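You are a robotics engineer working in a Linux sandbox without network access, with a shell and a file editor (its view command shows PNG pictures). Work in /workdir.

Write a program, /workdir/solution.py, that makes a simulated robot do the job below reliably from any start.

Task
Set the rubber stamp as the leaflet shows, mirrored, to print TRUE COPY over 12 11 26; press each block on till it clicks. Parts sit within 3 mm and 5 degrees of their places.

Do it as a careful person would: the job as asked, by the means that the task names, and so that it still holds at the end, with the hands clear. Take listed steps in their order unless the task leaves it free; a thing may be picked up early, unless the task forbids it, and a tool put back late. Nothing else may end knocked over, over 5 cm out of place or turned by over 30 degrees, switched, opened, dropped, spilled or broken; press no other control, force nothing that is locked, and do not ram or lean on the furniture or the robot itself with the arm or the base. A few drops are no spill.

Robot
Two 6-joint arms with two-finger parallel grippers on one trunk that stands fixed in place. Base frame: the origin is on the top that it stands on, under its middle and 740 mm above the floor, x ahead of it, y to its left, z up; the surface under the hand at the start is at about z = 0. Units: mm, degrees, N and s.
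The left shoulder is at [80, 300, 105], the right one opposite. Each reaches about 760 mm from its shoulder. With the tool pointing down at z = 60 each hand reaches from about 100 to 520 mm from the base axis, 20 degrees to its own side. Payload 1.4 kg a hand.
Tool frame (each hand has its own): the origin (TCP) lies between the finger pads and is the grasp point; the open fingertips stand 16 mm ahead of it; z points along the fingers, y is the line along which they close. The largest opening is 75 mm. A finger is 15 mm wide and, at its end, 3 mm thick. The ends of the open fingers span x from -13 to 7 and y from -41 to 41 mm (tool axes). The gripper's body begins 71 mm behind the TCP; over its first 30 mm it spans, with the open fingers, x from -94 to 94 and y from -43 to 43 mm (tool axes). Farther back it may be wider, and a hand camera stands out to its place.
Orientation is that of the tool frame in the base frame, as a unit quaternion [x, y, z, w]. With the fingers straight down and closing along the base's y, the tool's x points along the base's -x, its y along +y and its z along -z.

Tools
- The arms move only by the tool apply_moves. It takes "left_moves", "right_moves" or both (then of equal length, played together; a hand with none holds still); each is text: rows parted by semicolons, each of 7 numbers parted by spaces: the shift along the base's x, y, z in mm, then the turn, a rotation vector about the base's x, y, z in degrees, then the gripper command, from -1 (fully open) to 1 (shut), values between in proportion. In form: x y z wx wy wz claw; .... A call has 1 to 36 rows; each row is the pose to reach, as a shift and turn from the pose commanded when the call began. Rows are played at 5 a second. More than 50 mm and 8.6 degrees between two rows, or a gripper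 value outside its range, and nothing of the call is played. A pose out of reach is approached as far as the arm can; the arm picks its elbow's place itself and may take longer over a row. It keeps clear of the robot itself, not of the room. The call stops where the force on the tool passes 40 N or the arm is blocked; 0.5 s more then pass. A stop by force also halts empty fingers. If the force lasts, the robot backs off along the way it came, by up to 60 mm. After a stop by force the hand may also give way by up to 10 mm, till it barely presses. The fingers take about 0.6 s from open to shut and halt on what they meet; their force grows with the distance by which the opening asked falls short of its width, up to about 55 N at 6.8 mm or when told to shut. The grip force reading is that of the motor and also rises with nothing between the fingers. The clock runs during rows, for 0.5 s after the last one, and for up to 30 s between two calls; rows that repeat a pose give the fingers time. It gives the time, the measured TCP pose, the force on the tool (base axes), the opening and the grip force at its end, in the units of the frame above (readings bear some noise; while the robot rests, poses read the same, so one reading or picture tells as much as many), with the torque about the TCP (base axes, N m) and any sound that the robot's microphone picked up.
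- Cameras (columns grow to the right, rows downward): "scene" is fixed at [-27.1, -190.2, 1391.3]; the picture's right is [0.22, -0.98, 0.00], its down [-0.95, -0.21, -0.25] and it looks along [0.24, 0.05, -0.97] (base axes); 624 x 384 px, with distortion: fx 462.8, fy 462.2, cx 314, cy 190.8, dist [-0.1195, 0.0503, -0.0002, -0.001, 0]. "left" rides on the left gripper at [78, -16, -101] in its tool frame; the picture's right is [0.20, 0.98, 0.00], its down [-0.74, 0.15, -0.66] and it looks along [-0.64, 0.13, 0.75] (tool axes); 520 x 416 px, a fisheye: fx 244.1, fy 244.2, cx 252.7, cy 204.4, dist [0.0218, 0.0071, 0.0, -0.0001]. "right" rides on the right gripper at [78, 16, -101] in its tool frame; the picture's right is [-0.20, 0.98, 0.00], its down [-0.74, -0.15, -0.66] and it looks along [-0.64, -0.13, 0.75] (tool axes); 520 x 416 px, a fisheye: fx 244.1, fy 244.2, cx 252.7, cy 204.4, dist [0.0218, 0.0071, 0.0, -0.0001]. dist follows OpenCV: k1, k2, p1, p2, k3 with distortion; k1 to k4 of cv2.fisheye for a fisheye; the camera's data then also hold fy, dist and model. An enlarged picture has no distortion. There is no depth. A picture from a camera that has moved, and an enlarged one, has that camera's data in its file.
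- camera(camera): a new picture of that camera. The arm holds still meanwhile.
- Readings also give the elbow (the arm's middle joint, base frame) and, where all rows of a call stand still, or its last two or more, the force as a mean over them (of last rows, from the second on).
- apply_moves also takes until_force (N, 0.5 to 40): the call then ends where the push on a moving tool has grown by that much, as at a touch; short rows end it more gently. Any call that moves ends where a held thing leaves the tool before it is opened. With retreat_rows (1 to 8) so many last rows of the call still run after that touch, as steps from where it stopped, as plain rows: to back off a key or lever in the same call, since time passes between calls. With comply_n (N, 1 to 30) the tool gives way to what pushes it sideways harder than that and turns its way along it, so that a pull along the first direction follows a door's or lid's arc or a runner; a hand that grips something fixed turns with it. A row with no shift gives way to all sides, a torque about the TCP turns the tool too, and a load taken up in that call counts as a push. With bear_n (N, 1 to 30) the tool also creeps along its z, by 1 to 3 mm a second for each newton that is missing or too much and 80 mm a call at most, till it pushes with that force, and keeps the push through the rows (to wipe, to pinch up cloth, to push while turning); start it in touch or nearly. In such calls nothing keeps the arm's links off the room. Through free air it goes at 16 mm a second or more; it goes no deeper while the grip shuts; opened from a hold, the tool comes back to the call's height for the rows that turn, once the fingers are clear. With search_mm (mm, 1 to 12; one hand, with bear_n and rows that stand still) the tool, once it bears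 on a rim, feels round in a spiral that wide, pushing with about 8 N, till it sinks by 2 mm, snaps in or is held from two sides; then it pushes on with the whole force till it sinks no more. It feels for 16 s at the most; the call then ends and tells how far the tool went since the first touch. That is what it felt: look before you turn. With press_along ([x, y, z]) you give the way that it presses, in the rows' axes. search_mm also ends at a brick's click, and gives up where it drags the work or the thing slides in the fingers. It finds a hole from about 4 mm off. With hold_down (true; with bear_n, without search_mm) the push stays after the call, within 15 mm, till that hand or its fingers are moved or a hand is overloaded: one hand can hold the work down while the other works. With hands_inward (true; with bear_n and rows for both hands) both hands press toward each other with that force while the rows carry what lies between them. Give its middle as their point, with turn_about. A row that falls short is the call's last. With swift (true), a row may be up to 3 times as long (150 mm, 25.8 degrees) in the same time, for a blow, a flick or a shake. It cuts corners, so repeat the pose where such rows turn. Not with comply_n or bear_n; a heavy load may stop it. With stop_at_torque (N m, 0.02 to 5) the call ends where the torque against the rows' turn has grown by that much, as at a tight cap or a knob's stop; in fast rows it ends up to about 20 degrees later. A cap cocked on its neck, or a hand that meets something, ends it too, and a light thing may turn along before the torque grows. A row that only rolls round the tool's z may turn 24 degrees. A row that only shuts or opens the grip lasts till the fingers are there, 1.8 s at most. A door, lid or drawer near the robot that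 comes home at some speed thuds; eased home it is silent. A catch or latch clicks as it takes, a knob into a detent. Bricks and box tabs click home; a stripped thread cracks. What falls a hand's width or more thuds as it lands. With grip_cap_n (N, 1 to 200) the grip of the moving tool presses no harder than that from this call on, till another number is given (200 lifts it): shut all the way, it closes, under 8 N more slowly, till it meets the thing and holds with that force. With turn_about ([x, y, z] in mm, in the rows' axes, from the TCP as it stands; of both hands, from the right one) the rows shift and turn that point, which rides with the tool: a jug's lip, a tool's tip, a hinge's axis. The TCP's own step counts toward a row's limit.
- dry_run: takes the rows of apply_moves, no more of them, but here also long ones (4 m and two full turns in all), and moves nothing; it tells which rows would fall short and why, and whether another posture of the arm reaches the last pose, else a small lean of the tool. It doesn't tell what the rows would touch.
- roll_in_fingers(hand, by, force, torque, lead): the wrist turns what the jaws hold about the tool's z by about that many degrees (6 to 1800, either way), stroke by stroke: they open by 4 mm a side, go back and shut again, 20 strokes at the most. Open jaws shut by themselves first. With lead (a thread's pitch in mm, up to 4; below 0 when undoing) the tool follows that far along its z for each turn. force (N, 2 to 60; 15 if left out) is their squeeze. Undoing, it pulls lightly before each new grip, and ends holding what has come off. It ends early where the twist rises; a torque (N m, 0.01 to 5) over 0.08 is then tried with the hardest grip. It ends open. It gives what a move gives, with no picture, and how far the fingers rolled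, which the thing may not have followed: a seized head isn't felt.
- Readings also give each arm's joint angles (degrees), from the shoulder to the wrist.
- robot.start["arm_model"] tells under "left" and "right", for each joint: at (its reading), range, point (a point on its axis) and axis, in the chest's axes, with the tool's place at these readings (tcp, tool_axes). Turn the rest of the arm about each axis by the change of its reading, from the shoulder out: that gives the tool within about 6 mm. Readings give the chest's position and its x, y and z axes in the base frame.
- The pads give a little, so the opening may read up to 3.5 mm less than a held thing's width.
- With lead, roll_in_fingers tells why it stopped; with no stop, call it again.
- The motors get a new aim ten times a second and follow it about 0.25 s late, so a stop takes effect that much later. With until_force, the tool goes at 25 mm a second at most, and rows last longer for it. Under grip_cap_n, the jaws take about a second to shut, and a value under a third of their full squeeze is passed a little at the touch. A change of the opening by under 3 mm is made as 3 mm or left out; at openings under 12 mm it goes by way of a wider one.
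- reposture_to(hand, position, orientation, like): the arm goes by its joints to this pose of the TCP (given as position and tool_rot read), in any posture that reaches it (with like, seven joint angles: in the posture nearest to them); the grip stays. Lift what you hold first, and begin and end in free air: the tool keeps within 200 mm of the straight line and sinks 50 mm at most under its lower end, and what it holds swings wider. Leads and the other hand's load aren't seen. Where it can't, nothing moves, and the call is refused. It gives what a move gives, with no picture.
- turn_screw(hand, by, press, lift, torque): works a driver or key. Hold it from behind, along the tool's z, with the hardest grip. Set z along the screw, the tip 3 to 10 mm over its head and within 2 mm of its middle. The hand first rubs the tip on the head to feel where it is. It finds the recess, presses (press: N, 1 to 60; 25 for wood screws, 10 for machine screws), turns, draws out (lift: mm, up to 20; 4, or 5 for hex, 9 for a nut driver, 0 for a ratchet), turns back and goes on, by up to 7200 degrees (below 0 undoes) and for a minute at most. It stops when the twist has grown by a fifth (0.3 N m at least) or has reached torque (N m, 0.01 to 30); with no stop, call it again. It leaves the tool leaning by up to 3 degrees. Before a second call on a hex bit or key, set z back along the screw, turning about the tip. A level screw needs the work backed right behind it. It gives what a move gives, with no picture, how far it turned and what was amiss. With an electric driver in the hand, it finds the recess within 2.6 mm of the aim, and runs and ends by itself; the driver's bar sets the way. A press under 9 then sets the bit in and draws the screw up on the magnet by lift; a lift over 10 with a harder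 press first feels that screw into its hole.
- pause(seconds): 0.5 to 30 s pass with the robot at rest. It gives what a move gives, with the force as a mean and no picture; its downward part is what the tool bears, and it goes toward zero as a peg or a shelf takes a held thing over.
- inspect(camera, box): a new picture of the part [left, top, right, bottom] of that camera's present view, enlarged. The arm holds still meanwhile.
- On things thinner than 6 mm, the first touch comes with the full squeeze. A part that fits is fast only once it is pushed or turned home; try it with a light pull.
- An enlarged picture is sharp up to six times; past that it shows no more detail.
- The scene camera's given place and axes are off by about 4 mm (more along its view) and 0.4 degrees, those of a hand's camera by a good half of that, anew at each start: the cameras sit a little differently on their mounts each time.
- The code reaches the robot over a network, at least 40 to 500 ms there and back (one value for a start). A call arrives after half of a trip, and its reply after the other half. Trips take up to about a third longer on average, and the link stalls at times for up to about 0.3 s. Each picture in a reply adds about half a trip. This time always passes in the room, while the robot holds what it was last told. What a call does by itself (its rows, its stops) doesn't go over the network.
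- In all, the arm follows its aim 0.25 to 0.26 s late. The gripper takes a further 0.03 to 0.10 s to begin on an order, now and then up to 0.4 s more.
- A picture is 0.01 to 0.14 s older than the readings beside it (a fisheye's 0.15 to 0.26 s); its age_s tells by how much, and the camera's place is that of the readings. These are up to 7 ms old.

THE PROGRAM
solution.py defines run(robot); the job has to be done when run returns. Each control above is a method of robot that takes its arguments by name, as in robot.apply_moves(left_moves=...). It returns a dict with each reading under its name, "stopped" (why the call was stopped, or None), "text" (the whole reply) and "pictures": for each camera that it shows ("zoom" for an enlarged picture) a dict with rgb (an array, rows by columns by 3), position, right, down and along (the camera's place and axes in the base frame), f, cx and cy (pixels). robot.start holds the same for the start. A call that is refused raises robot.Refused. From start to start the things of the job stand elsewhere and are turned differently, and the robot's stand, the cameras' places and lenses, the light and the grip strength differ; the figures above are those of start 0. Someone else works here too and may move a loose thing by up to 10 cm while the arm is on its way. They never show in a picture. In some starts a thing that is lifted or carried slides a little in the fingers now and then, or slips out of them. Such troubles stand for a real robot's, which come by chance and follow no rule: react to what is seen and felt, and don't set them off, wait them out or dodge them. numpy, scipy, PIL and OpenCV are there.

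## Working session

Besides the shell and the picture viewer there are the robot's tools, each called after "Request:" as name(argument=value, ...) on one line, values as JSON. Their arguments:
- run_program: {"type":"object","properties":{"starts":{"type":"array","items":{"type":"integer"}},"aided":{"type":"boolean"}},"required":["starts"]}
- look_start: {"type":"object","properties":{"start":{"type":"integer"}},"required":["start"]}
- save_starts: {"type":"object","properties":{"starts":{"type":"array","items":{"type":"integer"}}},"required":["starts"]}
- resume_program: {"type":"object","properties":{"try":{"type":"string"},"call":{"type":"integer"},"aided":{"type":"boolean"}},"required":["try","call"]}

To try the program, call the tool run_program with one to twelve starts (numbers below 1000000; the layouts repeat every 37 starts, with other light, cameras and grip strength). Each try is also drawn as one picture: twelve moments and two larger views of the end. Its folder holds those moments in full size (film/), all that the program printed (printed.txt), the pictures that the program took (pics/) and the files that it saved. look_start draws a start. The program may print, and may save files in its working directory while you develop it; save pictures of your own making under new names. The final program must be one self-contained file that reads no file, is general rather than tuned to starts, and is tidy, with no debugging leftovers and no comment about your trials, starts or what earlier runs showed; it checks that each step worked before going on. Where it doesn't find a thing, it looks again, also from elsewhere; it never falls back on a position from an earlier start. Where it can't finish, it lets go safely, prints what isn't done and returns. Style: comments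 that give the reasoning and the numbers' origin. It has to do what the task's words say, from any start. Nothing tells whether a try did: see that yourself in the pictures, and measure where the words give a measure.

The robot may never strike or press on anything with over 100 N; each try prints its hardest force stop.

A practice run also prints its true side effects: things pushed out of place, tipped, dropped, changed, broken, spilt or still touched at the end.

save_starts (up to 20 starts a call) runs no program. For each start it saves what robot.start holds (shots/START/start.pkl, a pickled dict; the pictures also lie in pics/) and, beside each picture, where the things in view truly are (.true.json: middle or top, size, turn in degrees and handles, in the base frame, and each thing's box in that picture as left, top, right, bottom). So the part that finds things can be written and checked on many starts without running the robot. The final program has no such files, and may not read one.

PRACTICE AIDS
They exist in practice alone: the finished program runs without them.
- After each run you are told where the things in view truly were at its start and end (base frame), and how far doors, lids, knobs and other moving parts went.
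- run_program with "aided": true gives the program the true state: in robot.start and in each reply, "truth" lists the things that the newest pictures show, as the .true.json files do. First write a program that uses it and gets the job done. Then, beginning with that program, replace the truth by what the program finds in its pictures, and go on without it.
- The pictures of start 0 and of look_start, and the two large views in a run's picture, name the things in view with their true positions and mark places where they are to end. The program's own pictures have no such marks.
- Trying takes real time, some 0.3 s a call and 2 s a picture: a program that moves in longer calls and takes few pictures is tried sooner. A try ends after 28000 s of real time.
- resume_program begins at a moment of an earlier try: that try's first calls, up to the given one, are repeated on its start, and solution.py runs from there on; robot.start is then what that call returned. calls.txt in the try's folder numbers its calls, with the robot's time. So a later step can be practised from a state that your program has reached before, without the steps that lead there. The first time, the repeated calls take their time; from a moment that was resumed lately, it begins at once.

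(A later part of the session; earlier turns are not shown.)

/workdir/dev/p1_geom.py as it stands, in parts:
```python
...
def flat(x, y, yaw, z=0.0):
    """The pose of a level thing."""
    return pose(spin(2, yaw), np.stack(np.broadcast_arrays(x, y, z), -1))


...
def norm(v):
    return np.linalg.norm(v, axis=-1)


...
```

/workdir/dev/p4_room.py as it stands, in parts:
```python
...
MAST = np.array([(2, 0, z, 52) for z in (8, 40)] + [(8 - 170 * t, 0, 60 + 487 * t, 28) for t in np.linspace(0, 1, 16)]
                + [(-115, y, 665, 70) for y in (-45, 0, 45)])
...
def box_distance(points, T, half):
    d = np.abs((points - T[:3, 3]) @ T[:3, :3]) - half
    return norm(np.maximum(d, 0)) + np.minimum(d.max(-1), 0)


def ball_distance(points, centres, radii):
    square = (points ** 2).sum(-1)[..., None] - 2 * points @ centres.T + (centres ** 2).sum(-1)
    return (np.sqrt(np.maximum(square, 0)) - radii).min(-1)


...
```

```bash
cd /workdir/dev; cat p2_vision.py; cat p3_find.py
```

```text
# ------------------------------------------------------------------------------------------------
# The parts, measured in enlarged pictures.
# Block frame: origin in the middle of the cream body, y toward the glyph's head, z out of its face.
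# Mount frame: origin in the middle of the black plate's top, y toward the row of letters.
# ------------------------------------------------------------------------------------------------

BLOCK = np.array([7.3, 9.1, 8.6])       # half sizes of the body
BLOCK_ROUNDING = 0.45
RELIEF = 1.8                            # the red glyph stands this far proud of it
PLATE = np.array([76.0, 34.0])          # half sizes
PLATE_Z = 82.0
STUD = np.array([4.0, 5.0, 3.0])        # half sizes
STUD_ROUNDING = 0.8
CRADLE = np.array([83.0, 40.0])         # half sizes of the wooden stand that holds the mount
BOARD = np.array([99.0, 49.0, 10.0])    # half sizes and height of the board under it
CORNERS = grid([-1, 1], [-1, 1], [-1, 1])

# The leaflet is an A3 sheet that leans back on a stand; its frame lies in the middle of its foot.
SHEET = pose(spin(0, 63), (0, -96, 0))
LEAFLET = np.array([(x, y, z) for x in (-210, 210) for y, z in ((-96, 0), (96, 0), (39, 265))], float)
# Its six drawings: left, right, bottom, top on the sheet, and lightness against the paper's.
DRAWINGS = [(-192, -70, 167, 218, 0.2), (-60, 62, 160, 212, 0.45), (73, 195, 160, 212, 0.45),
            (-195, -73, 30, 85, 0.55), (-62, 60, 45, 100, 0.3), (72, 194, 36, 91, 0.3)]


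def arc(x, y, rx, ry, start, end):
    return [(x + rx * math.cos(a), y + ry * math.sin(a)) for a in np.radians(np.linspace(start, end, 14))]


# The glyphs' strokes as they print; on a block they are mirrored.
STROKE = 2.0
BOWL = [(-4.4, -6.3), (-4.4, 6.3)] + arc(0.9, 2.9, 3.5, 3.4, 90, -90) + [(-4.4, -0.5)]
GLYPHS = {
    'T': [[(-4.7, 6.3), (4.7, 6.3)], [(0, 6.3), (0, -6.3)]],
    'R': [BOWL, [(0, -0.5), (4.4, -6.3)]],
    'U': [[(-4.4, 6.3)] + arc(0, -2, 4.4, 4.3, 180, 360) + [(4.4, 6.3)]],
    'E': [[(4.4, 6.3), (-4.4, 6.3), (-4.4, -6.3), (4.4, -6.3)], [(-4.4, 0), (2.7, 0)]],
    'C': [arc(0, 0, 4.7, 6.3, 45, 315)],
    'O': [arc(0, 0, 4.7, 6.3, 0, 180), arc(0, 0, 4.7, 6.3, 180, 360)],
    'P': [BOWL],
    'Y': [[(-4.7, 6.3), (0, 0), (4.7, 6.3)], [(0, 0), (0, -6.3)]],
    '1': [[(-3, 3.6), (0.5, 6.3), (0.5, -6.3)], [(-3, -6.3), (3.6, -6.3)]],
    '2': [arc(0, 2.7, 4.2, 3.6, 165, -40) + [(-4.4, -6.3), (4.4, -6.3)]],
    '6': [arc(0, -2.5, 4.2, 3.8, 0, 360), [(-4.2, -2.5)] + arc(1, 0, 5.2, 6.3, 180, 65)],
}

# Glyph, stud and leaflet step of each place. Seen from above the text runs from right to left.
PLACES = ([(g, x, 20.0, 0) for g, x in zip('TRUE', (61, 45, 29, 13))]
          + [(g, x, 20.0, 1) for g, x in zip('COPY', (-13, -29, -45, -61))]
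          + [(g, x, -20.0, 2) for g, x in zip('121126', (50, 34, 8, -8, -34, -50))])
STUDS = np.array([(x, y, 0.0) for _, x, y, _ in PLACES])


# ------------------------------------------------------------------------------------------------
# Pictures
# ------------------------------------------------------------------------------------------------

def ramp(x, low, high):
    return np.clip((x - low) / (high - low), 0, 1)


def camera_pose(picture):
    axes = np.array([picture['right'], picture['down'], picture['along']], float).T
    return pose(Rotation.from_matrix(axes).as_matrix(), picture['position'])


def lens_pixels(picture, points):
    """Where points of the camera's frame fall in its whole, distorted picture."""
    points = np.atleast_2d(points)
    r = np.maximum(norm(points[:, :2]), 1e-6)
    k = picture['dist']
    if picture.get('model') == 'fisheye':
        t = np.arctan2(r, points[:, 2])
        bent = t * (1 + k[0] * t ** 2 + k[1] * t ** 4)
    else:
        t = np.minimum(r / np.maximum(points[:, 2], 1e-6), 1.5)
        bent = t * (1 + k[0] * t ** 2 + k[1] * t ** 4)
    return points[:, :2] * (picture['f'] * bent / r)[:, None] + [picture['cx'], picture['cy']]


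class View:
    """An enlarged (so undistorted) picture, its camera's pose, and its colours sorted by material."""

    def __init__(self, picture, camera):
        self.camera = camera
        self.f, self.centre = picture['f'], np.array([picture['cx'], picture['cy']])
        self.rgb = cv2.GaussianBlur(np.asarray(picture['rgb'], np.float32), (0, 0), 0.8)
        self.size = np.array(self.rgb.shape[1::-1])
        red, green, blue = (cv2.GaussianBlur(self.rgb, (0, 0), 0.6)[..., c] + 6 for c in range(3))
        # Log ratios of the channels do not change with the light's strength.
        self.greenness = np.log(green / red)
        self.warmth = np.log(red / blue)
        self.light = green
        # In red, cream blocks and bright studs both stand out best; the root evens out the grain.
        self.relief = np.sqrt(self.rgb[..., 0])
        self.covered = np.zeros(green.shape, bool)      # pixels known to show the robot
        # The green table is in every picture and serves as the measure for cast and exposure.
        table = self.greenness > 0.15
        self.table_green = np.median(self.greenness[table]) if table.mean() > 0.01 else 0.3
        self.table_light = np.median(green[table]) if table.mean() > 0.01 else 80.0
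        self.table = self.greenness > 0.55 * self.table_green
        self.red = self.greenness < -0.6

    @property
    def eye(self):
        return self.camera[:3, 3]

    def pixels(self, points):
        p = (np.asarray(points, float) - self.eye) @ self.camera[:3, :3]
        return p[..., :2] / np.maximum(p[..., 2:], 1e-3) * self.f + self.centre

    def on_level(self, pixels, z):
        """The points at height z that these pixels show."""
        xy = (np.asarray(pixels, float) - self.centre) / self.f
        rays = np.concatenate([xy, np.ones_like(xy[..., :1])], -1) @ self.camera[:3, :3].T
        return self.eye + rays * ((z - self.eye[2]) / np.minimum(rays[..., 2:], -1e-3))

    def scale(self, point):
        """Pixels to the millimetre at a point."""
        return self.f / max((point - self.eye) @ self.camera[:3, 2], 1.0)

    def inside(self, pixels, border=0):
        return ((pixels >= border) & (pixels <= self.size - 1 - border)).all(-1)

    def sample(self, image, pixels):
        """Values at pixels (any shape x 2), interpolated; zero outside the picture."""
        uv = np.clip(pixels, -9, 9999).astype(np.float32).reshape(-1, 2)
        n = len(uv)
        uv = np.resize(uv, (n // 1024 + 1, 1024, 2))    # remap wants a map of moderate sides
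        values = cv2.remap(image.astype(np.float32, copy=False), uv, None, cv2.INTER_LINEAR)
        return values.reshape(-1, *image.shape[2:])[:n].reshape(pixels.shape[:-1] + image.shape[2:])

    def shows(self, points, border=0):
        """Which points are in the picture and not behind the robot."""
        pixels = self.pixels(points)
        return self.inside(pixels, border) & (self.sample(self.covered, pixels) < 0.5)

    def outline(self, points, grow=0):
        """Mask of the convex outline of some points."""
        mask = np.zeros(self.rgb.shape[:2], np.uint8)
        points = points[(points - self.eye) @ self.camera[:3, 2] > 5]
        if len(points) < 3:
            return mask > 0
        hull = cv2.convexHull(np.clip(self.pixels(points), -2e4, 2e4).astype(np.int32))
        cv2.fillConvexPoly(mask, hull, 1)
        if grow >= 1:
            cv2.polylines(mask, [hull], True, 1, int(2 * grow))
        return mask > 0


def hidden(eye, points, boxes):
    """Which points lie behind one of the boxes (pose, half sizes), seen from the eye."""
    result = np.zeros(len(points), bool)
    for T, half in boxes:
        Ti = inv(T)
        start = place(Ti, eye)
        ray = place(Ti, points) - start
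        ray[np.abs(ray) < 1e-9] = 1e-9
        a, b = (-half - start) / ray, (half - start) / ray
        enter, leave = np.minimum(a, b).max(1), np.maximum(a, b).min(1)
        result |= (enter < leave) & (leave > 0) & (enter < 1 - 0.6 / norm(ray))
    return result


def box_edges(half, radius, eye, centre=np.zeros(3), shiny=False):
    """Sample points on a rounded box's visible edges: place, direction, and a direction to the lighter side.

    The last is zero for edges between two visible faces, where either side may be the lighter.
    Of a shiny box only the top is plain. It is bright as far round as it mirrors what is above it.
    """
    rows = []
    for k, si, sj in itertools.product(range(3), (-1, 1), (-1, 1)):
        along, corner = np.eye(3)[k], np.roll([0.0, si, sj], k)
        middle = centre + corner * (half - radius)
        sight = unit((eye - middle) * (1 - along))
        facing = (unit(eye - middle) * corner)[corner != 0]
        if shiny:
            if corner[2] <= 0:
                continue
            normal = unit(sight + corner * [1, 1, 0])
            lighter = -corner * [1, 1, 0]
        elif facing.max() < 0.1:
            continue                    # hidden, or behind a face so foreshortened that its edges run together
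        elif facing.min() < 0:
            normal = unit(corner - sight * (corner @ sight))
            lighter = -normal
        else:
            normal, lighter = unit(corner), np.zeros(3)
        for t in np.linspace(-1, 1, int(2 * half[k] / 1.2)) * (half[k] - radius - 0.8):
            rows.append([middle + radius * normal + t * along, along, lighter])
    return np.array(rows).reshape(-1, 3, 3)


class Fit:
    """A pose found in a picture and the covariance of its twist.

    support: the share of its edges that were found. length: how many mm of plain edge it explains.
    """

    def __init__(self, T, covariance, support=0.0, length=0.0):
        self.T, self.covariance, self.support, self.length = T, covariance, support, length


def edge_pixels(view, T, edges):
    """Each sample's pixel, the directions along and across its edge, and which side is lighter (0: either)."""
    uv, ahead, aside = (view.pixels(place(T, edges[:, 0] + 0.01 * step)) for step in (0, edges[:, 1], edges[:, 2]))
    along = (ahead - uv) / norm(ahead - uv)[:, None]
    across = along[:, ::-1] * [1, -1]
    return uv, along, across, np.sign(((aside - uv) * across).sum(1))


def likely_shifts(view, T, edges, span):
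    """The three shifts across the view, up to span mm, at which the edges best meet the picture's."""
    scale = view.scale(T[:3, 3])
    uv, _, across, sense = edge_pixels(view, T, edges)
    steps = np.arange(-span, span + 0.1, 0.5)
    shifts = grid(steps, steps)
    at = uv + scale * shifts[:, None]
    rise = view.sample(view.relief, at + 0.6 * scale * across) - view.sample(view.relief, at - 0.6 * scale * across)
    rise = np.where(sense == 0, np.abs(rise), rise * sense) * view.inside(at, scale)
    score = (np.clip(rise / 2, -0.3, 1).mean(1) - 0.03 * (norm(shifts) / span) ** 2).astype(np.float32)
    peaks = np.nonzero(score == cv2.dilate(score.reshape(len(steps), -1), np.ones((7, 7))).ravel())[0]
    return shifts[peaks[np.argsort(-score[peaks])[:3]]] @ view.camera[:3, :2].T


def fit_edges(view, expected, edges_at, sigma, span=0.0):
    """Moves a pose till its edges lie on the picture's.

    edges_at: gives the visible edge samples for a pose.
    sigma: how well shift and turn are known beforehand, in the thing's own axes.
    span: how far (mm) to search first, if the pose may be off by more than 2 mm.
    """
    prior = np.diag(1 / np.square(np.array(sigma, float)))
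    best = Fit(expected, np.linalg.inv(prior))

    def shown(T):
        edges = edges_at(T)
        return edges[view.shows(place(T, edges[:, 0]), 6)]

    def merit(fit):
        off = twist(inv(expected) @ fit.T)
        return fit.length - 0.5 * off @ prior @ off
    edges = shown(expected)
    if len(edges) < 12:
        return best
    for shift in likely_shifts(view, expected, edges, span) if span else [0]:
        fit = Fit(shifted(expected, shift), None)
        for reaches in ((2.0, 1.4, 1.0), (0.7, 0.5)):
            edges = shown(fit.T)
            fit = snap_edges(view, fit.T, edges, expected, prior, reaches) if len(edges) >= 12 else best
        best = max(best, fit, key=merit)
    return best


def snap_edges(view, T, edges, expected, prior, reaches):
    """Rounds of finding the nearest edges, within so many mm to both sides, and moving the pose to them."""
    scale, points = view.scale(T[:3, 3]), edges[:, 0]
    for reach in reaches:
        uv, along, across, sense = edge_pixels(view, T, edges)
        n = int(max(2, round(reach * scale))) + 2
        steps = np.arange(-n, n + 1.0)
        strip = uv[:, None, None] + steps[:, None, None] * across[:, None, None] \
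            + np.array([-1.5, 0, 1.5])[:, None] * along[:, None, None]
        profile = view.sample(view.relief, strip).mean(2)
        slope = profile[:, 2:] - profile[:, :-2]
        slope = np.where(sense[:, None] == 0, np.abs(slope), slope * sense[:, None])
        best = 1 + (slope[:, 1:-1] * (1 - 0.4 * (steps[2:-2] / n) ** 2)).argmax(1)
        left, peak, right = (slope[np.arange(len(best)), best + d] for d in (-1, 0, 1))
        offset = best + 1 - n + np.clip(0.5 * (left - right) / np.minimum(left - 2 * peak + right, -1e-6), -1, 1)
        peak = peak * (peak >= np.maximum(left, right))
        found = uv + offset[:, None] * across
        J = np.stack([((view.pixels(place(T @ nudge(0.01 * d), points)) - uv) * across).sum(1) / 0.01
                      for d in np.eye(6)], 1)
        miss = offset
        for _ in range(3):
            # Neighbouring samples err alike, so each counts as good to 0.3 mm only.
            weight = ramp(peak, 0.1, 0.4) / (1 + (miss / (0.35 * reach * scale + 0.3)) ** 2) ** 2 / (0.3 * scale) ** 2
            information = J.T @ (J * weight[:, None]) + prior
            T = T @ nudge(np.linalg.solve(information, J.T @ (weight * miss) - prior @ twist(inv(expected) @ T)))
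            miss = ((found - view.pixels(place(T, points))) * across).sum(1)
    near = np.exp(-(miss / max(0.25 * scale, 0.9)) ** 2)
    return Fit(T, np.linalg.inv(information), np.mean((peak > 0.16) & (near > 0.37)), 1.2 * near @ ramp(peak, 0.1, 0.7))
# ------------------------------------------------------------------------------------------------
# Finding things in pictures
# ------------------------------------------------------------------------------------------------

def best_level_pose(score, middle, spans, steps):
    """Grid search over x, y and yaw, narrowed twice; gives the pose and its score."""
    middle, spans, steps = (np.array(a, float) for a in (middle, spans, steps))
    for _ in range(3):
        trials = middle + grid(*[np.arange(-span, span + 1e-6, step) for span, step in zip(spans, steps)])
        scores = np.concatenate([score(flat(*part.T)) for part in np.array_split(trials, len(trials) // 5000 + 1)])
        middle, spans, steps = trials[scores.argmax()], steps, steps / 3
    return flat(*middle), scores.max()


def find_mount(views):
    """The mount's rough pose (either way round): a dark plate in a frame of orange wood."""
    plate = grid(np.linspace(-70, 70, 8), [-30, -8, 8, 30], [PLATE_Z])
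    wood = np.concatenate([grid([-93, 93], [-42, -14, 14, 42], [8]), grid([-60, 0, 60], [-45, 45], [8]),
                           grid([-82, 82], [-25, 25], [30, 75]), grid([-62, 62], [-40, 40], [30, 65])])
    maps = []
    for view in views:
        orange = ramp(-view.greenness, 0.15, 0.3) * ramp(view.warmth, 0.3, 0.5)
        dark = ramp(-view.light / view.table_light, -1.0, -0.7) * (1 - orange) * ~view.table
        maps.append(np.dstack([dark, orange, np.ones_like(dark)]) * ~view.covered[..., None])

    def score(poses):
        result = 1.0
        for channel, points in enumerate((plate, wood)):
            total = sum(v.sample(m, v.pixels(place(poses, points))).mean(1) for v, m in zip(views, maps))
            result = result * total[:, channel] / (total[:, 2] + 0.3)
        return result
    foot, best = best_level_pose(score, (380, 0, -90), (300, 360, 90), (12, 12, 12))
    return shifted(foot, PLATE_Z * UP), best


def find_leaflet(views, middle, spans):
    """The leaflet's pose: where the pictures best correlate with its paper, drawings and foot."""
    spots = grid(np.r_[-203, -170, -130, -90, -40, 0, 40, 90, 130, 170, 203],
                 np.r_[8, 20, 55, 75, 115, 148, 178, 200, 232, 268], [0])
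    shade = np.ones(len(spots))
    for left, right, bottom, top, lightness in DRAWINGS:
        shade[(spots[:, 0] > left) & (spots[:, 0] < right) & (spots[:, 1] > bottom) & (spots[:, 1] < top)] = lightness
    table = np.concatenate([grid(np.linspace(-200, 200, 11), [-104], [0]), grid([-220, 220], [-100, -90], [0])])
    points = np.concatenate([place(SHEET, spots), table])
    shade = np.r_[shade, np.full(len(table), 0.4)]
    maps = [np.dstack([np.log(cv2.GaussianBlur(v.light, (0, 0), 1.2)), ~v.covered]).astype(np.float32) for v in views]

    def score(poses):
        total, count = 0.0, 0.3 * len(points)
        for view, image in zip(views, maps):
            values = view.sample(image, view.pixels(place(poses, points)))
            seen = values[..., 1] > 0.99
            n = seen.sum(1)
            a, b = ((x - (x * seen).sum(1, keepdims=True) / np.maximum(n, 1)[:, None]) * seen
                    for x in (values[..., 0], np.log(shade)))
            total = total + n * (a * b).sum(1) / np.sqrt(((a * a).sum(1) + 0.02 * n + 1) * ((b * b).sum(1) + 1))
            count = count + n
        return total / count
    return best_level_pose(score, middle, spans, (12, 12, 4))


def search_studs(view, mount):
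    """The empty mount's pose (either way round) from the bright spots on its plate; None if they do not match."""
    scale, top = view.scale(mount[:3, 3]), 2 * STUD[2]
    light = np.log(view.light)
    contrast = cv2.GaussianBlur(light, (0, 0), 2.2 * scale) - cv2.GaussianBlur(light, (0, 0), 5 * scale)
    peaks = (contrast == cv2.dilate(contrast, np.ones((int(7 * scale) | 1,) * 2))) & (contrast > 0.08) & ~view.covered
    peaks &= cv2.blur(view.table.astype(np.float32), (int(14 * scale),) * 2) < 0.2
    pixels = np.argwhere(peaks)[np.argsort(-contrast[peaks]), ::-1].astype(float)
    spots = place(inv(mount), view.on_level(pixels, mount[2, 3] + top)) @ [1, 1j, 0]
    pixels, spots = pixels[np.abs(spots) < 150][:40], spots[np.abs(spots) < 150][:40]
    studs = STUDS @ [1, 1j, 0]
    # Any two spots may be any two studs that lie far apart. As complex numbers, the ratio is scale and turn.
    i, j, k, m = grid(range(len(spots)), range(len(spots)), range(14), range(14)).astype(int).T
    ratio = (spots[i] - spots[j]) / (studs[k] - studs[m] + 1e-9)
    keep = (k < m) & (np.abs(studs[k] - studs[m]) > 70) & (np.abs(ratio * np.sign(ratio.real) - 1) < 0.35)
    if len(spots) < 8 or not keep.any():
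        return None
    laid = spots[i[keep], None] + ratio[keep, None] * (studs - studs[k[keep], None])
    gaps = np.abs(laid[..., None] - spots)
    best, lens = (np.inf, None), np.array([[view.f, 0, view.centre[0]], [0, view.f, view.centre[1]], [0, 0, 1]])
    for trial in np.argsort(np.minimum(gaps.min(2), 6).sum(1))[:30]:
        gap, turned = gaps[trial], ratio[keep][trial].real < 0
        T = inv(view.camera) @ mount @ pose(spin(2, 180 * turned))
        for reach in (6, 4, 2.5):
            near = gap.min(1) < reach
            if near.sum() < 8:
                break
            _, turn, shift = cv2.solvePnP(STUDS[near] + top * UP, pixels[gap.argmin(1)[near]], lens, None,
                                          cv2.Rodrigues(T[:3, :3].copy())[0], T[:3, 3:].copy(), True)
            T = pose(cv2.Rodrigues(turn)[0], shift[:, 0])
            gap = norm(view.pixels(place(view.camera @ T, STUDS + top * UP))[:, None] - pixels) / scale
        else:
            best = min(best, (np.minimum(gap.min(1), 2.5).sum(), view.camera @ T), key=lambda found: found[0])
    return best[1]


def block_boxes(T):
    """A block's body and its glyph, as boxes."""
    return [(T, BLOCK), (T @ pose(p=(0, 0, BLOCK[2])), np.array([5.8, 7.4, RELIEF]))]


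def seat(index):
    """The pose, in the mount's frame, of a block that is home on its stud."""
    return pose(p=STUDS[index] + [0, 0, BLOCK[2]])


def fit_mount(view, mount, filled, sigma, span=0.0, boxes=()):
    """The mount's exact pose, from its free studs and from the blocks that sit on it."""
    eye = place(inv(mount), view.eye)
    boxes = [(inv(mount) @ T, half + 1.5) for T, half in boxes]
    edges = []
    for index, stud in enumerate(STUDS):
        if index in filled:
            edges.append(box_edges(BLOCK, BLOCK_ROUNDING, eye, seat(index)[:3, 3]))
            boxes += block_boxes(seat(index))
        else:
            edges.append(box_edges(STUD, STUD_ROUNDING, eye, stud + [0, 0, STUD[2]], shiny=True))
    edges = np.concatenate(edges)
    edges = edges[~hidden(eye, edges[:, 0], boxes)]
    return fit_edges(view, mount, lambda T: edges, sigma, span)


def fit_block(view, expected, sigma, span=0.0, boxes=()):
    """A block's exact pose. The glyph and the given boxes may hide some of its edges."""
    def edges_at(T):
        edges = box_edges(BLOCK, BLOCK_ROUNDING, place(inv(T), view.eye))
        return edges[~hidden(view.eye, place(T, edges[:, 0]), block_boxes(T)[1:] + list(boxes))]
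    return fit_edges(view, expected, edges_at, sigma, span)


def on_face(T, slide, turn, lift, tilt):
    """Sigmas for fit_block of a block that can slide and turn on a face, the one nearest to level in T."""
    normal = np.arange(3) == np.abs(T[2, :3]).argmax()
    return np.r_[np.where(normal, lift, slide), np.where(normal, turn, tilt)]


def block_mask(view):
    """Pixels that may belong to a block: cream or red, so neither table, wood nor anything dark."""
    cream = (view.greenness > -0.22) & (view.warmth > -0.12) & (view.light > 0.6 * view.table_light)
    red = cv2.dilate(view.red.astype(np.uint8), np.ones((5, 5))) > 0     # with its blurred rim
    return (cream | red) & ~view.table & ~view.covered


def find_blobs(view, mask, level=0.0):
    """Patches of a block's size that hold a bright face: their places and their pixels."""
    count, labels, stats, middles = cv2.connectedComponentsWithStats(mask.astype(np.uint8), connectivity=4)
    blobs = []
    for k in range(1, count):
        point = view.on_level(middles[k], level + 8)
        ray = point - view.eye
        # A block shows 270 to 480 mm2, by the side it is seen from; the picture's rim stretches it.
        area = stats[k, cv2.CC_STAT_AREA] / view.scale(point) ** 2 * (unit(ray) @ view.camera[:3, 2])
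        if 130 < area < 1000 and stats[k, 2:4].max() < 60 * view.scale(point) and ray[2] < -0.25 * norm(ray):
            pixels = labels == k
            if np.percentile(view.light[pixels], 85) > 1.3 * view.table_light:
                blobs.append((point, pixels))
    return blobs


def face_doubt(view, T, boxes=()):
    """How badly the picture contradicts which way a block faces: glyph red, socket hollow, other faces plain."""
    scale, eye = view.scale(T[:3, 3]), place(inv(T), view.eye)
    red = view.red & view.outline(place(T, CORNERS * (BLOCK + 2.5)))
    glyph = view.outline(place(block_boxes(T)[1][0], CORNERS * block_boxes(T)[1][1]), 0.5 * scale)
    if eye[2] < BLOCK[2]:
        glyph &= ~view.outline(place(T, CORNERS * (BLOCK - 0.6)))
    doubt = min((red & ~glyph).sum() / scale ** 2 / 6, 1.0)
    across = grid([1], np.linspace(-1, 1, 12), np.linspace(-1, 1, 12))
    for axis in range(3):
        sense = np.sign(eye[axis])
        points = place(T, np.roll(across * [sense, 0.75, 0.75], axis, 1) * BLOCK)
        shown = view.shows(points) & ~hidden(view.eye, points, boxes)
        weight = ramp((abs(eye[axis]) - BLOCK[axis]) / norm(eye), 0.1, 0.25) * (shown.mean() > 0.6)
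        if weight and axis == 2 and sense > 0:
            doubt += weight * (1 - ramp(view.sample(view.red, view.pixels(points[shown])).mean(), 0.03, 0.15))
        elif weight:
            # Shading changes evenly over a plain face; what is left over comes from a socket or a glyph.
            light = np.log(view.sample(view.light, view.pixels(points[shown])))
            terms = np.c_[across, across[:, 1:] ** 2][shown]
            rough = np.std(light - terms @ np.linalg.lstsq(terms, light, rcond=None)[0])
            doubt += 0.7 * weight * abs(ramp(rough, 0.035, 0.075) - (axis == 2))    # plain 0.02, socket 0.12
    return doubt


def resting_block(view, pixels, level=0.0):
    """The pose of the block that a patch shows, on whichever face it rests; None if that is not plain."""
    rows, columns = np.nonzero(pixels)
    spots = np.stack([columns, rows], 1)
    middle = view.on_level(spots.mean(0), level + 8)
    cream = spots[view.greenness[rows, columns] > -0.22]
    if len(cream) < 30:
        return None
    # First the yaw of a like cube, from the outline's reach in 24 directions.
    ways = np.array(arc(0, 0, 1, 1, 0, 166) + arc(0, 0, 1, 1, 180, 346))
    cubes = flat(middle[0], middle[1], np.arange(0.0, 90, 3), level + 8.3)
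    miss = (cream @ ways.T).max(0) - (view.pixels(place(cubes, CORNERS * 8.3)) @ ways.T).max(1)
    slide = miss @ np.linalg.pinv(ways).T
    cost = np.abs(miss - slide @ ways.T).mean(1)
    peaks = [k for k in np.argsort(cost) if cost[k] <= min(cost[k - 1], cost[(k + 1) % len(cost)])][:2]
    ranked = []
    for k, quarter, (axis, rest) in itertools.product(peaks, (0, 90), (
            (0, spin(1, -90)), (1, spin(0, 90)), (2, np.eye(3)))):
        centre = view.on_level(view.pixels(cubes[k, :3, 3]) + slide[k], level + BLOCK[axis])
        for flip in (np.eye(3), spin(1 if axis == 1 else 0, 180)):
            R = cubes[k, :3, :3] @ spin(2, quarter) @ rest @ flip
            fit = fit_block(view, pose(R, centre + RELIEF * max(-R[2, 2], 0) * UP), on_face(R, 5, 8, 2, 1), 3.0)
            ranked.append((fit.support + fit.length / 150 - 0.5 * face_doubt(view, fit.T), fit))
    score, fit = max(ranked, key=lambda entry: entry[0])
    rival = max(other for other, each in ranked if each.T[:3, 2] @ fit.T[:3, 2] < 0.5)
    note('   resting', round(score, 2), round(rival, 2), round(fit.support, 2), round(fit.length), round(face_doubt(view, fit.T), 2)) #dev
    return fit if fit.support > 0.6 and score > max(rival + 0.12, 0.9) else None


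def read_glyph(view, T):
    """The glyph on a block that faces the camera, and its pose the right way round; or None."""
    eye = place(inv(T), view.eye)
    if unit(eye)[2] < 0.45:
        return None
    fine, half = 5, 11                  # cells to the mm, and half the side of the patch compared
    across = np.arange(-half * fine, half * fine) / fine
    spots = grid(across, across, [BLOCK[2] + RELIEF])[:, [1, 0, 2]]
    seen = view.sample(ramp(-view.greenness, 0.3, 0.7), view.pixels(place(T, spots))).reshape(len(across), -1)
    seen = cv2.GaussianBlur(seen, (0, 0), 1.5)
    scores = {}
    for (name, strokes), sense in itertools.product(GLYPHS.items(), (1, -1)):
        drawn = np.zeros(seen.shape, np.uint8)
        for depth in np.linspace(0, RELIEF, 5):     # the raised glyph shows its flanks too
            lines = [((np.array(s) * [-sense, sense] + eye[:2] / eye[2] * depth + half) * fine * 16).astype(np.int32)
                     for s in strokes]
            cv2.polylines(drawn, lines, False, 1, int(STROKE * fine), shift=4)
        drawn = cv2.GaussianBlur(drawn.astype(np.float32), (0, 0), 1.5)[fine:-fine, fine:-fine]
        scores[name, sense] = cv2.matchTemplate(seen, drawn, cv2.TM_CCOEFF_NORMED).max()
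    ranked = sorted(scores, key=scores.get, reverse=True)
    (name, sense), rival = ranked[0], next(key for key in ranked[1:] if ranked[0][0] + key[0] != 'OO')
    note('glyph', name, sense, round(scores[name, sense], 3), rival, round(scores[rival], 3)) #dev
    if scores[name, sense] < 0.8 or scores[name, sense] - scores[rival] < 0.02:
        return None
    return name, T if sense == 1 or name == 'O' else T @ pose(spin(2, 180))


def find_fingertip(view, tip, root):
    """The pixel of a dark finger's far end, looked for near the point tip; root lies on the finger."""
    scale, at = view.scale(tip), view.pixels(tip)
    way = unit(at - view.pixels(root))
    across = np.arange(-9, 9, 0.1) * scale
    patch = at + grid(across, across).reshape(len(across), -1, 2) @ np.array([way, way[::-1] * [1, -1]])
    if not view.inside(patch).all():
        return None
    colour = np.dstack([np.log(view.sample(view.light, patch)), 2 * view.sample(view.greenness, patch)])
    first = colour[:15].reshape(-1, 2)
    finger = np.median(first[np.argsort(first.sum(1))[:len(first) // 8]], 0)
    unlike = np.maximum(colour - finger, 0).sum(2)
    behind = np.median(unlike[-30:])
    _, labels = cv2.connectedComponents((unlike < 0.5 * min(behind, 1.2)).astype(np.uint8))
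    row = labels[5][labels[5] > 0]
    if behind < 0.4 or not len(row):
        return None
    rows, columns = np.nonzero(labels == np.bincount(row).argmax())
    end = rows > rows.max() - 15        # the last 1.5 mm
    if rows.max() > len(across) - 10 or not 100 < end.sum() < 700:
        return None
    return patch[rows[end], columns[end]].mean(0)
```

```bash
cd /workdir/dev; cat n.sh sum.sh kall.sh; echo ---; cat kin.py; echo ---; cat guard.py; echo ---; cat dbg.py; ls /workdir; ls /workdir/tries 2>/dev/null | tail -30; ls /tmp/cap_* | wc -l; df -h /workdir /tmp | tail -2
```

```text
#!/bin/bash
# n.sh RUN from to [all]
awk -F'[][]' -v a=$2 -v b=$3 '$2>=a && $2<=b' /workdir/runs/$1/notes.txt | if [ -n "$4" ]; then grep -v " learn "; else grep -v " play \| miss \| learn "; fi | sed 's/np.float64//g; s/  */ /g; s/the commanded pose is now the measured one//' | cut -c1-230
#!/bin/bash
# sum.sh RUNNO
for d in /workdir/runs/$1_start*; do echo "== $(basename $d)"; grep "SET" $d/notes.txt | awk '{printf "%s%s/%s ",$4 ":",$9,$11}'; echo; grep "TROUBLE\|LOST" $d/notes.txt | sed 's/the commanded pose.*//; s/(the readings.*//; s/TROUBLE //' | awk -F'] ' '{k=substr($2,1,100); if(!(k in n)) o[++m]=k; n[k]++; if(n[k]<7) c[k]=c[k] " " substr($1,2)} END{for(i=1;i<=m;i++) print "  " n[o[i]] "x " o[i] " @" c[o[i]]}'; done
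export OMP_NUM_THREADS=1 OPENBLAS_NUM_THREADS=1; (python3 kin.py 0 2 4 6 8 10 12 14 16 18 20 22 > /tmp/k1.txt 2>&1 &  python3 kin.py 1 3 5 7 9 11 13 15 17 19 21 23 > /tmp/k2.txt 2>&1; wait); cat /tmp/k1.txt /tmp/k2.txt | sort -n | sed "s/, ('none', '.')//g; s/np.False_/lying/g; s/np.True_/upright/g; s/\.0//g"
---
exec(open('dv.py').read())
quiet=True
def note(*a):
    if not quiet: print(*a)
class Fake: pass
NAMES={'one':'1','two':'2','six':'6'}
def setup(st):
    f=Fake(); f.start=pickle.load(open(f'../shots/{st}/start.pkl','rb')); job=Job(f)
    things={}
    for c in ('scene','left','right'):
        for t in json.load(open(f'../shots/{st}/pics/000_{c}.true.json'))['things']: things[t['name'],tuple(t['centre'])]=t
    for t in things.values():
        c=t['centre']
        if t['name']=='stamp mount': job.room.mount=flat(c[0],c[1],t['yaw'],82)
        elif t['name']=='leaflet': job.room.leaflet=flat(c[0],c[1],t['yaw'])
        elif 'block' in t['name']:
            b=Block(c); b.T=pose(spin(2,t['yaw']+180)@spin(1,-90),(c[0],c[1],7.5)); b.known=True
            w=t['name'].split()[1]; b.true=NAMES.get(w,w.upper()); job.room.blocks.append(b)
    job.bare[:]=(job.room.distance(CELLS+[0,0,30])>5)&(CELLS[:,0]<700)
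    for a in job.arms: a.q=REST.copy()
    return job
def go(arm,T,loaded=False,without=None):
    q=arm.inverse(T); arm.other.q=REST.copy(); arm.load=loaded or None
    w=arm.route(arm.q,q,loaded); arm.load=None
    if w is None: raise Trouble('noway '+arm.side+str(arm.q.round())+str(q.round()))
    arm.q=q
def sim(st):
    job=setup(st); room=job.room; n=0; leans=[]; fails=[]; t=time.time()
    for index,(g,*_) in enumerate(PLACES):
        final=setting_grips(job.arms,room.mount,index)
        leans.append(final[0].lean if final else None)
        if not final: fails.append(('nofinal',index)); continue
        for it in range(40):
            c=[b for b in room.blocks if b.glyph==g] or sorted([b for b in room.blocks if b.glyph is None and b.failures<1],key=lambda b:b.at[1])
            if not c: fails.append(('none',g)); break
            b=c[0]
            try:
                if b.glyph==g:
                    u=usable(final,b)
                    if u:
                        go(u[0].arm,shifted(b.T@u[0].T,HOVER*UP)); room.blocks.remove(b)
                        go(u[0].arm,shifted(room.mount@seat(index)@u[0].T,40*UP),True); room.filled.add(index); break
                p=plan_carry(job.arms,b,job.spots(b),final)
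                if p is None:
                    fails.append(('noplan',b.true,b.at.round().tolist(),round(yaw_of(b.T@pose(spin(1,90)))+180)%360,b.upright)); b.failures+=1
                    if b.glyph: break
                    continue
                go(p[0].arm,shifted(b.T@p[0].T,HOVER*UP)); room.blocks.remove(b)
                go(p[0].arm,shifted(p[1]@p[0].T,HOVER*UP),True)
                b.T=p[2]; room.blocks.append(b); n+=1
                if b.upright: b.glyph=b.true
            except Trouble as e:
                fails.append((str(e),b.at.round().tolist())); b.failures+=1
                for a in job.arms: a.q=REST.copy()
                if b.glyph: break
        else: fails.append(('loop',g))
    print(st,'set',len(room.filled),'carries',n,'t',round(time.time()-t),max(leans,key=lambda l:99 if l is None else abs(l)),fails,flush=True)
if __name__=='__main__':
    for st in sys.argv[1:]: sim(int(st))
---
exec(open('dv.py').read())
import re,collections
B=[];F=[];why=collections.Counter()
for f in glob.glob('/workdir/runs/022_*/dry.pkl'):
    for side,poses,text in pickle.load(open(f,'rb')):
        P=mirror(side,poses); m=re.search(r'\(row (\d+): (.*?); short by (\S+) mm',text)
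        if not m: F+=list(P[8::3]); why['free']+=1; continue
        k=int(m[1])-1; why[m[2][:40],k>9]+=1
        if k>9 and 'body' in m[2]:
            way=unit(P[k-1,:3,3]-P[k,:3,3]); s=float(m[3]); B.append(shifted(P[k],way*s)); F+=list(P[8:max(8,k-int(s/3)-2):3]); why['s',round(s)]+=1
def balls(P,w=35):
    q=inverse('right',P); T,joints=chain('right',q); shares=np.maximum(1-np.abs(LIMBS[:,:1]-np.arange(5)),0); own=hand_balls('right',w)
    return np.concatenate([shares@joints,place(T,own[:,:3])],-2),np.r_[LIMBS[:,1],own[:,3]]
B=np.array(B);F=np.array(F); cB,r=balls(B); cF,_=balls(F)
def parts(c):
    o={'mastfoot':ball_distance(c,MAST[:2,:3],MAST[:2,3]),'mast':ball_distance(c,MAST[2:,:3],MAST[2:,3]),'foot':box_distance(c,flat(60,-300,0),np.array([36,100,47.]))-8}
    own=(norm(c[:,:,None]-c[:,None,:4])-r[:4]).min(-1); own[:,:9]=999; o['own']=own-3
    return {k:(v-r)[:,2:] for k,v in o.items()}
p=parts(cB); M=np.array([v.min(1) for v in p.values()])
def seg(c,a,b):
    a,b=np.array(a,float),np.array(b,float); t=np.clip((c-a)@(b-a)/((b-a)@(b-a)+1e-9),0,1); return norm(c-a-t[...,None]*(b-a))
---
"""dbg.py RUN..: replays run's own solution.py; saves the block fits (confirm, measure_load, set_block) to /tmp/cap_RUN.pkl"""
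import pickle,glob,sys,numpy as np,cv2
sys.path.insert(0,'/workdir/dev')
from replay import Replay,Done
def capture(run,stop=10**9):
    g={'__name__':'x'}; exec(compile(open(glob.glob(f'/workdir/runs/{run}/solution.py')[0]).read(),'sol','exec'),g)
    g['note']=lambda *a:None; out=[]; R=Replay(run+'/../'+run,stop)
    fb=g['fit_block']; rb=g['resting_block']; fm=g['fit_mount']
    def base(view,f):
        L=f.f_locals; arm=L['arm']; room=L['self'].room
        return dict(k=R.k,kind=f.f_code.co_name,view=dict(camera=view.camera,covered=view.covered,in_eye=view.in_eye),pic=R.log[R.k-1][2]['pictures']['zoom'],
                    tool=arm.T,width=arm.width,side=arm.side,mount=room.mount,filled=set(room.filled),index=L.get('index'))
    def fit_block(view,T,sigma,span=0.0,boxes=(),**kw):
        fit=fb(view,T,sigma,span,boxes,**kw); f=sys._getframe(1)
        if 'arm' in f.f_locals: out.append(dict(base(view,f),T0=T,T=fit.T,sigma=sigma,span=span,boxes=list(boxes),support=fit.support,length=fit.length))
        return fit
    def fit_mount(view,T,filled,sigma,span=0.0,boxes=()):
        fit=fm(view,T,filled,sigma,span,boxes)
        out.append(dict(base(view,sys._getframe(1)),T0=T,T=fit.T,sigma=sigma,span=span,boxes=list(boxes),support=fit.support,length=fit.length)); return fit
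    def resting(view,pixels,*a):
        f=rb(view,pixels,*a); out.append(dict(base(view,sys._getframe(1)),pixels=pixels,T=f and f.T)); return f
    g['fit_block']=fit_block; g['resting_block']=resting; g['fit_mount']=fit_mount
    try: g['_run'](R)
    except Done: pass
    print(run,'replayed',R.k,'of',len(R.log))
    for c in out: c['view']['covered']=np.packbits(c['view']['covered'],axis=1)
    return out
if __name__=='__main__':
    for run in sys.argv[1:]: pickle.dump(capture(run),open(f'/tmp/cap_{run}.pkl','wb'))
__pycache__
dev
dev_bak1
dev_bak2
dev_bak3
mont.py
pics
runs
shots
solution.py
start0
21
/dev/vda        252G  5.3G   76G   7% /
/dev/vda        252G  5.3G   76G   7% /
```

```bash
cd /workdir/dev; cat dv.py | head -20; cat > /tmp/a.py <<'EOF'
exec(open('guard.py').read())
print(why, cB.shape, cF.shape)
def model(c, mastk=0):
    rr=r.copy(); rr[11]=44; rr[-1]=11
    x,y,z=np.moveaxis(c,-1,0)
    feet=np.sqrt((x-60)**2+np.maximum(np.abs(np.abs(y)-300)-70,0)**2+(z-37)**2)-41
    cyl=np.hypot(np.maximum(np.hypot(x,y)-46,0),np.maximum(z-44,0))
    box=box_distance(c,flat(-7,0,0),np.array([28,20,93.]))
    pole=ball_distance(c,MAST[2:,:3],MAST[2:,3])
    old=ball_distance(c,MAST[:2,:3],MAST[:2,3])
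    own=(norm(c[:,:,None]-c[:,None,:4])-rr[:4]).min(-1); own[:,:9]=999
    o=dict(feet=feet,mfoot=np.minimum(cyl,box) if mastk==0 else old,pole=pole,own=own-8)
    return {k:(v-rr)[:,2:] for k,v in o.items()}
for mk in (0,1):
  p=model(cB,mk); M=np.array([v.min(1) for v in p.values()]); w=M.argmin(0)
  for i,k in enumerate(p):
    v=M[i][w==i]; print(k,len(v),np.percentile(v,[0,5,25,50,75,95,100]).round(1) if len(v) else '')
  f=model(cF,mk)
  for k,v in f.items(): print(' free',k,np.percentile(v.min(1),[0,0.2,1,3]).round(1))
p=model(cB); M=np.array([v.min(1) for v in p.values()])
for j in np.argsort(-M.min(0))[:14]:
    k=list(p)[M[:,j].argmin()]; b=p[k][j].argmin()+2; print(k,M[:,j].round(1),'ball',b,cB[j,b].round())
EOF
python3 - < /tmp/a.py
```

```text
import pickle,glob,json,time,sys,os
for _f in sorted(glob.glob('/workdir/dev/p[0-9]*.py')): exec(compile(open(_f).read(),_f,'exec'))
np.set_printoptions(precision=2,suppress=True,linewidth=200)
def sheet(ims,path='/tmp/m.png',cols=6,size=300):
    ims=[cv2.resize(np.clip(i,0,255).astype(np.uint8),(size,int(size*i.shape[0]/i.shape[1])),interpolation=cv2.INTER_AREA) for i in ims]
    h=max(i.shape[0] for i in ims);ims=[np.vstack([i,np.zeros((h-i.shape[0],size,3),np.uint8)]) for i in ims]
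    while len(ims)%cols: ims.append(ims[0]*0)
    cv2.imwrite(path,np.vstack([np.hstack(ims[k:k+cols]) for k in range(0,len(ims),cols)])[...,::-1])
def dots(im,uv,col=(255,0,255),r=1):
    for u in uv:
        if abs(u).max()<5000: cv2.circle(im,(int(round(u[0]*16)),int(round(u[1]*16))),int(r*16),col,-1,cv2.LINE_AA,4)
    return im
def note(*a): print(*a)
def mkview(c):
    p=dict(c['pic']); p['rgb']=cv2.imdecode(np.frombuffer(p['rgb'],np.uint8),1); v=View(p,c['view']['camera']); v.covered=np.unpackbits(c['view']['covered'],axis=1)[:,:p['rgb'].shape[1]]>0; v.raw=p['rgb']; return v
def wire(im,v,T,col,half=None):
    half=BLOCK if half is None else half
    P=v.pixels(place(T,CORNERS*half))
    for i in range(8):
        for j in range(i):
Counter({("the arm would meet the robot's body", True): 544, ('s', 4): 186, ('s', 5): 181, ('s', 3): 99, ('s', 6): 78, 'free': 44, ('joint 6 at its end (1 is at the shoulder', False): 32, ("the arm would meet the robot's body", False): 19, ('joint 4 at its end (1 is at the shoulder', False): 15, ('joint 4, 6 at its end (1 is at the shoul', False): 6}) (544, 64, 3) (3738, 64, 3)
feet 108 [-15.6  -9.1   2.6   4.2   6.    7.9  10.5]
mfoot 89 [ 3.6  4.3  6.5  7.4  8.3 10.1 11.9]
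pole 310 [-16.6  -9.8  -3.    0.5   3.5   7.6  11.3]
own 37 [-14.7 -11.9  -5.8  -3.1  -0.8   6.1   9.4]
 free feet [-6.9  2.2 10.7 15.1]
 free mfoot [ 1.1  7.2 11.  14.5]
 free pole [-20.9  -9.4  -2.5   2.5]
 free own [-9.   0.5  6.3 15.3]
feet 108 [-15.6  -9.1   2.6   4.2   6.    7.9  10.5]
mfoot 161 [-14.   -9.7  -4.5  -1.9   0.5   3.9   6.5]
pole 238 [-16.6 -11.1  -3.9  -1.    2.1   6.3  10.5]
own 37 [-14.7 -11.9  -5.8  -3.1  -0.8   6.1   9.4]
 free feet [-6.9  2.2 10.7 15.1]
 free mfoot [-13.1  -4.7  -0.    5.2]
 free pole [-20.9  -9.4  -2.5   2.5]
 free own [-9.   0.5  6.3 15.3]
mfoot [121.   11.9  12.3 169.3] ball 62 [ 43. -33. 109.]
mfoot [ 90.7  11.3  20.4 190. ] ball 63 [67.  4. 52.]
pole [106.3  19.8  11.3 188.4] ball 63 [52. -4. 84.]
pole [ 83.9  11.3  10.6 126.9] ball 58 [54. -1. 77.]
feet [ 10.5 143.4 143.8  24.9] ball 52 [ 110. -207.   67.]
mfoot [89.8 10.4 11.  89.6] ball 30 [ 53. -35.  58.]
pole [119.3  12.1  10.2 131.1] ball 12 [ 35. -13.  87.]
mfoot [118.5  10.2  12.5 170.2] ball 12 [55.  4. 51.]
pole [119.9  10.9  10.2 186.6] ball 63 [43. 17. 94.]
mfoot [ 96.9  10.1  10.5 118.3] ball 49 [ 33. -32. 107.]
pole [120.8  10.9  10.  177.2] ball 63 [ 40. -31.  81.]
mfoot [119.9  10.   10.2 172.2] ball 63 [42. 19. 90.]
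mfoot [ 88.2   9.8  27.1 117. ] ball 12 [ 42. -39.  31.]
pole [120.9  13.2   9.7 174.1] ball 14 [36. -3. 91.]
```

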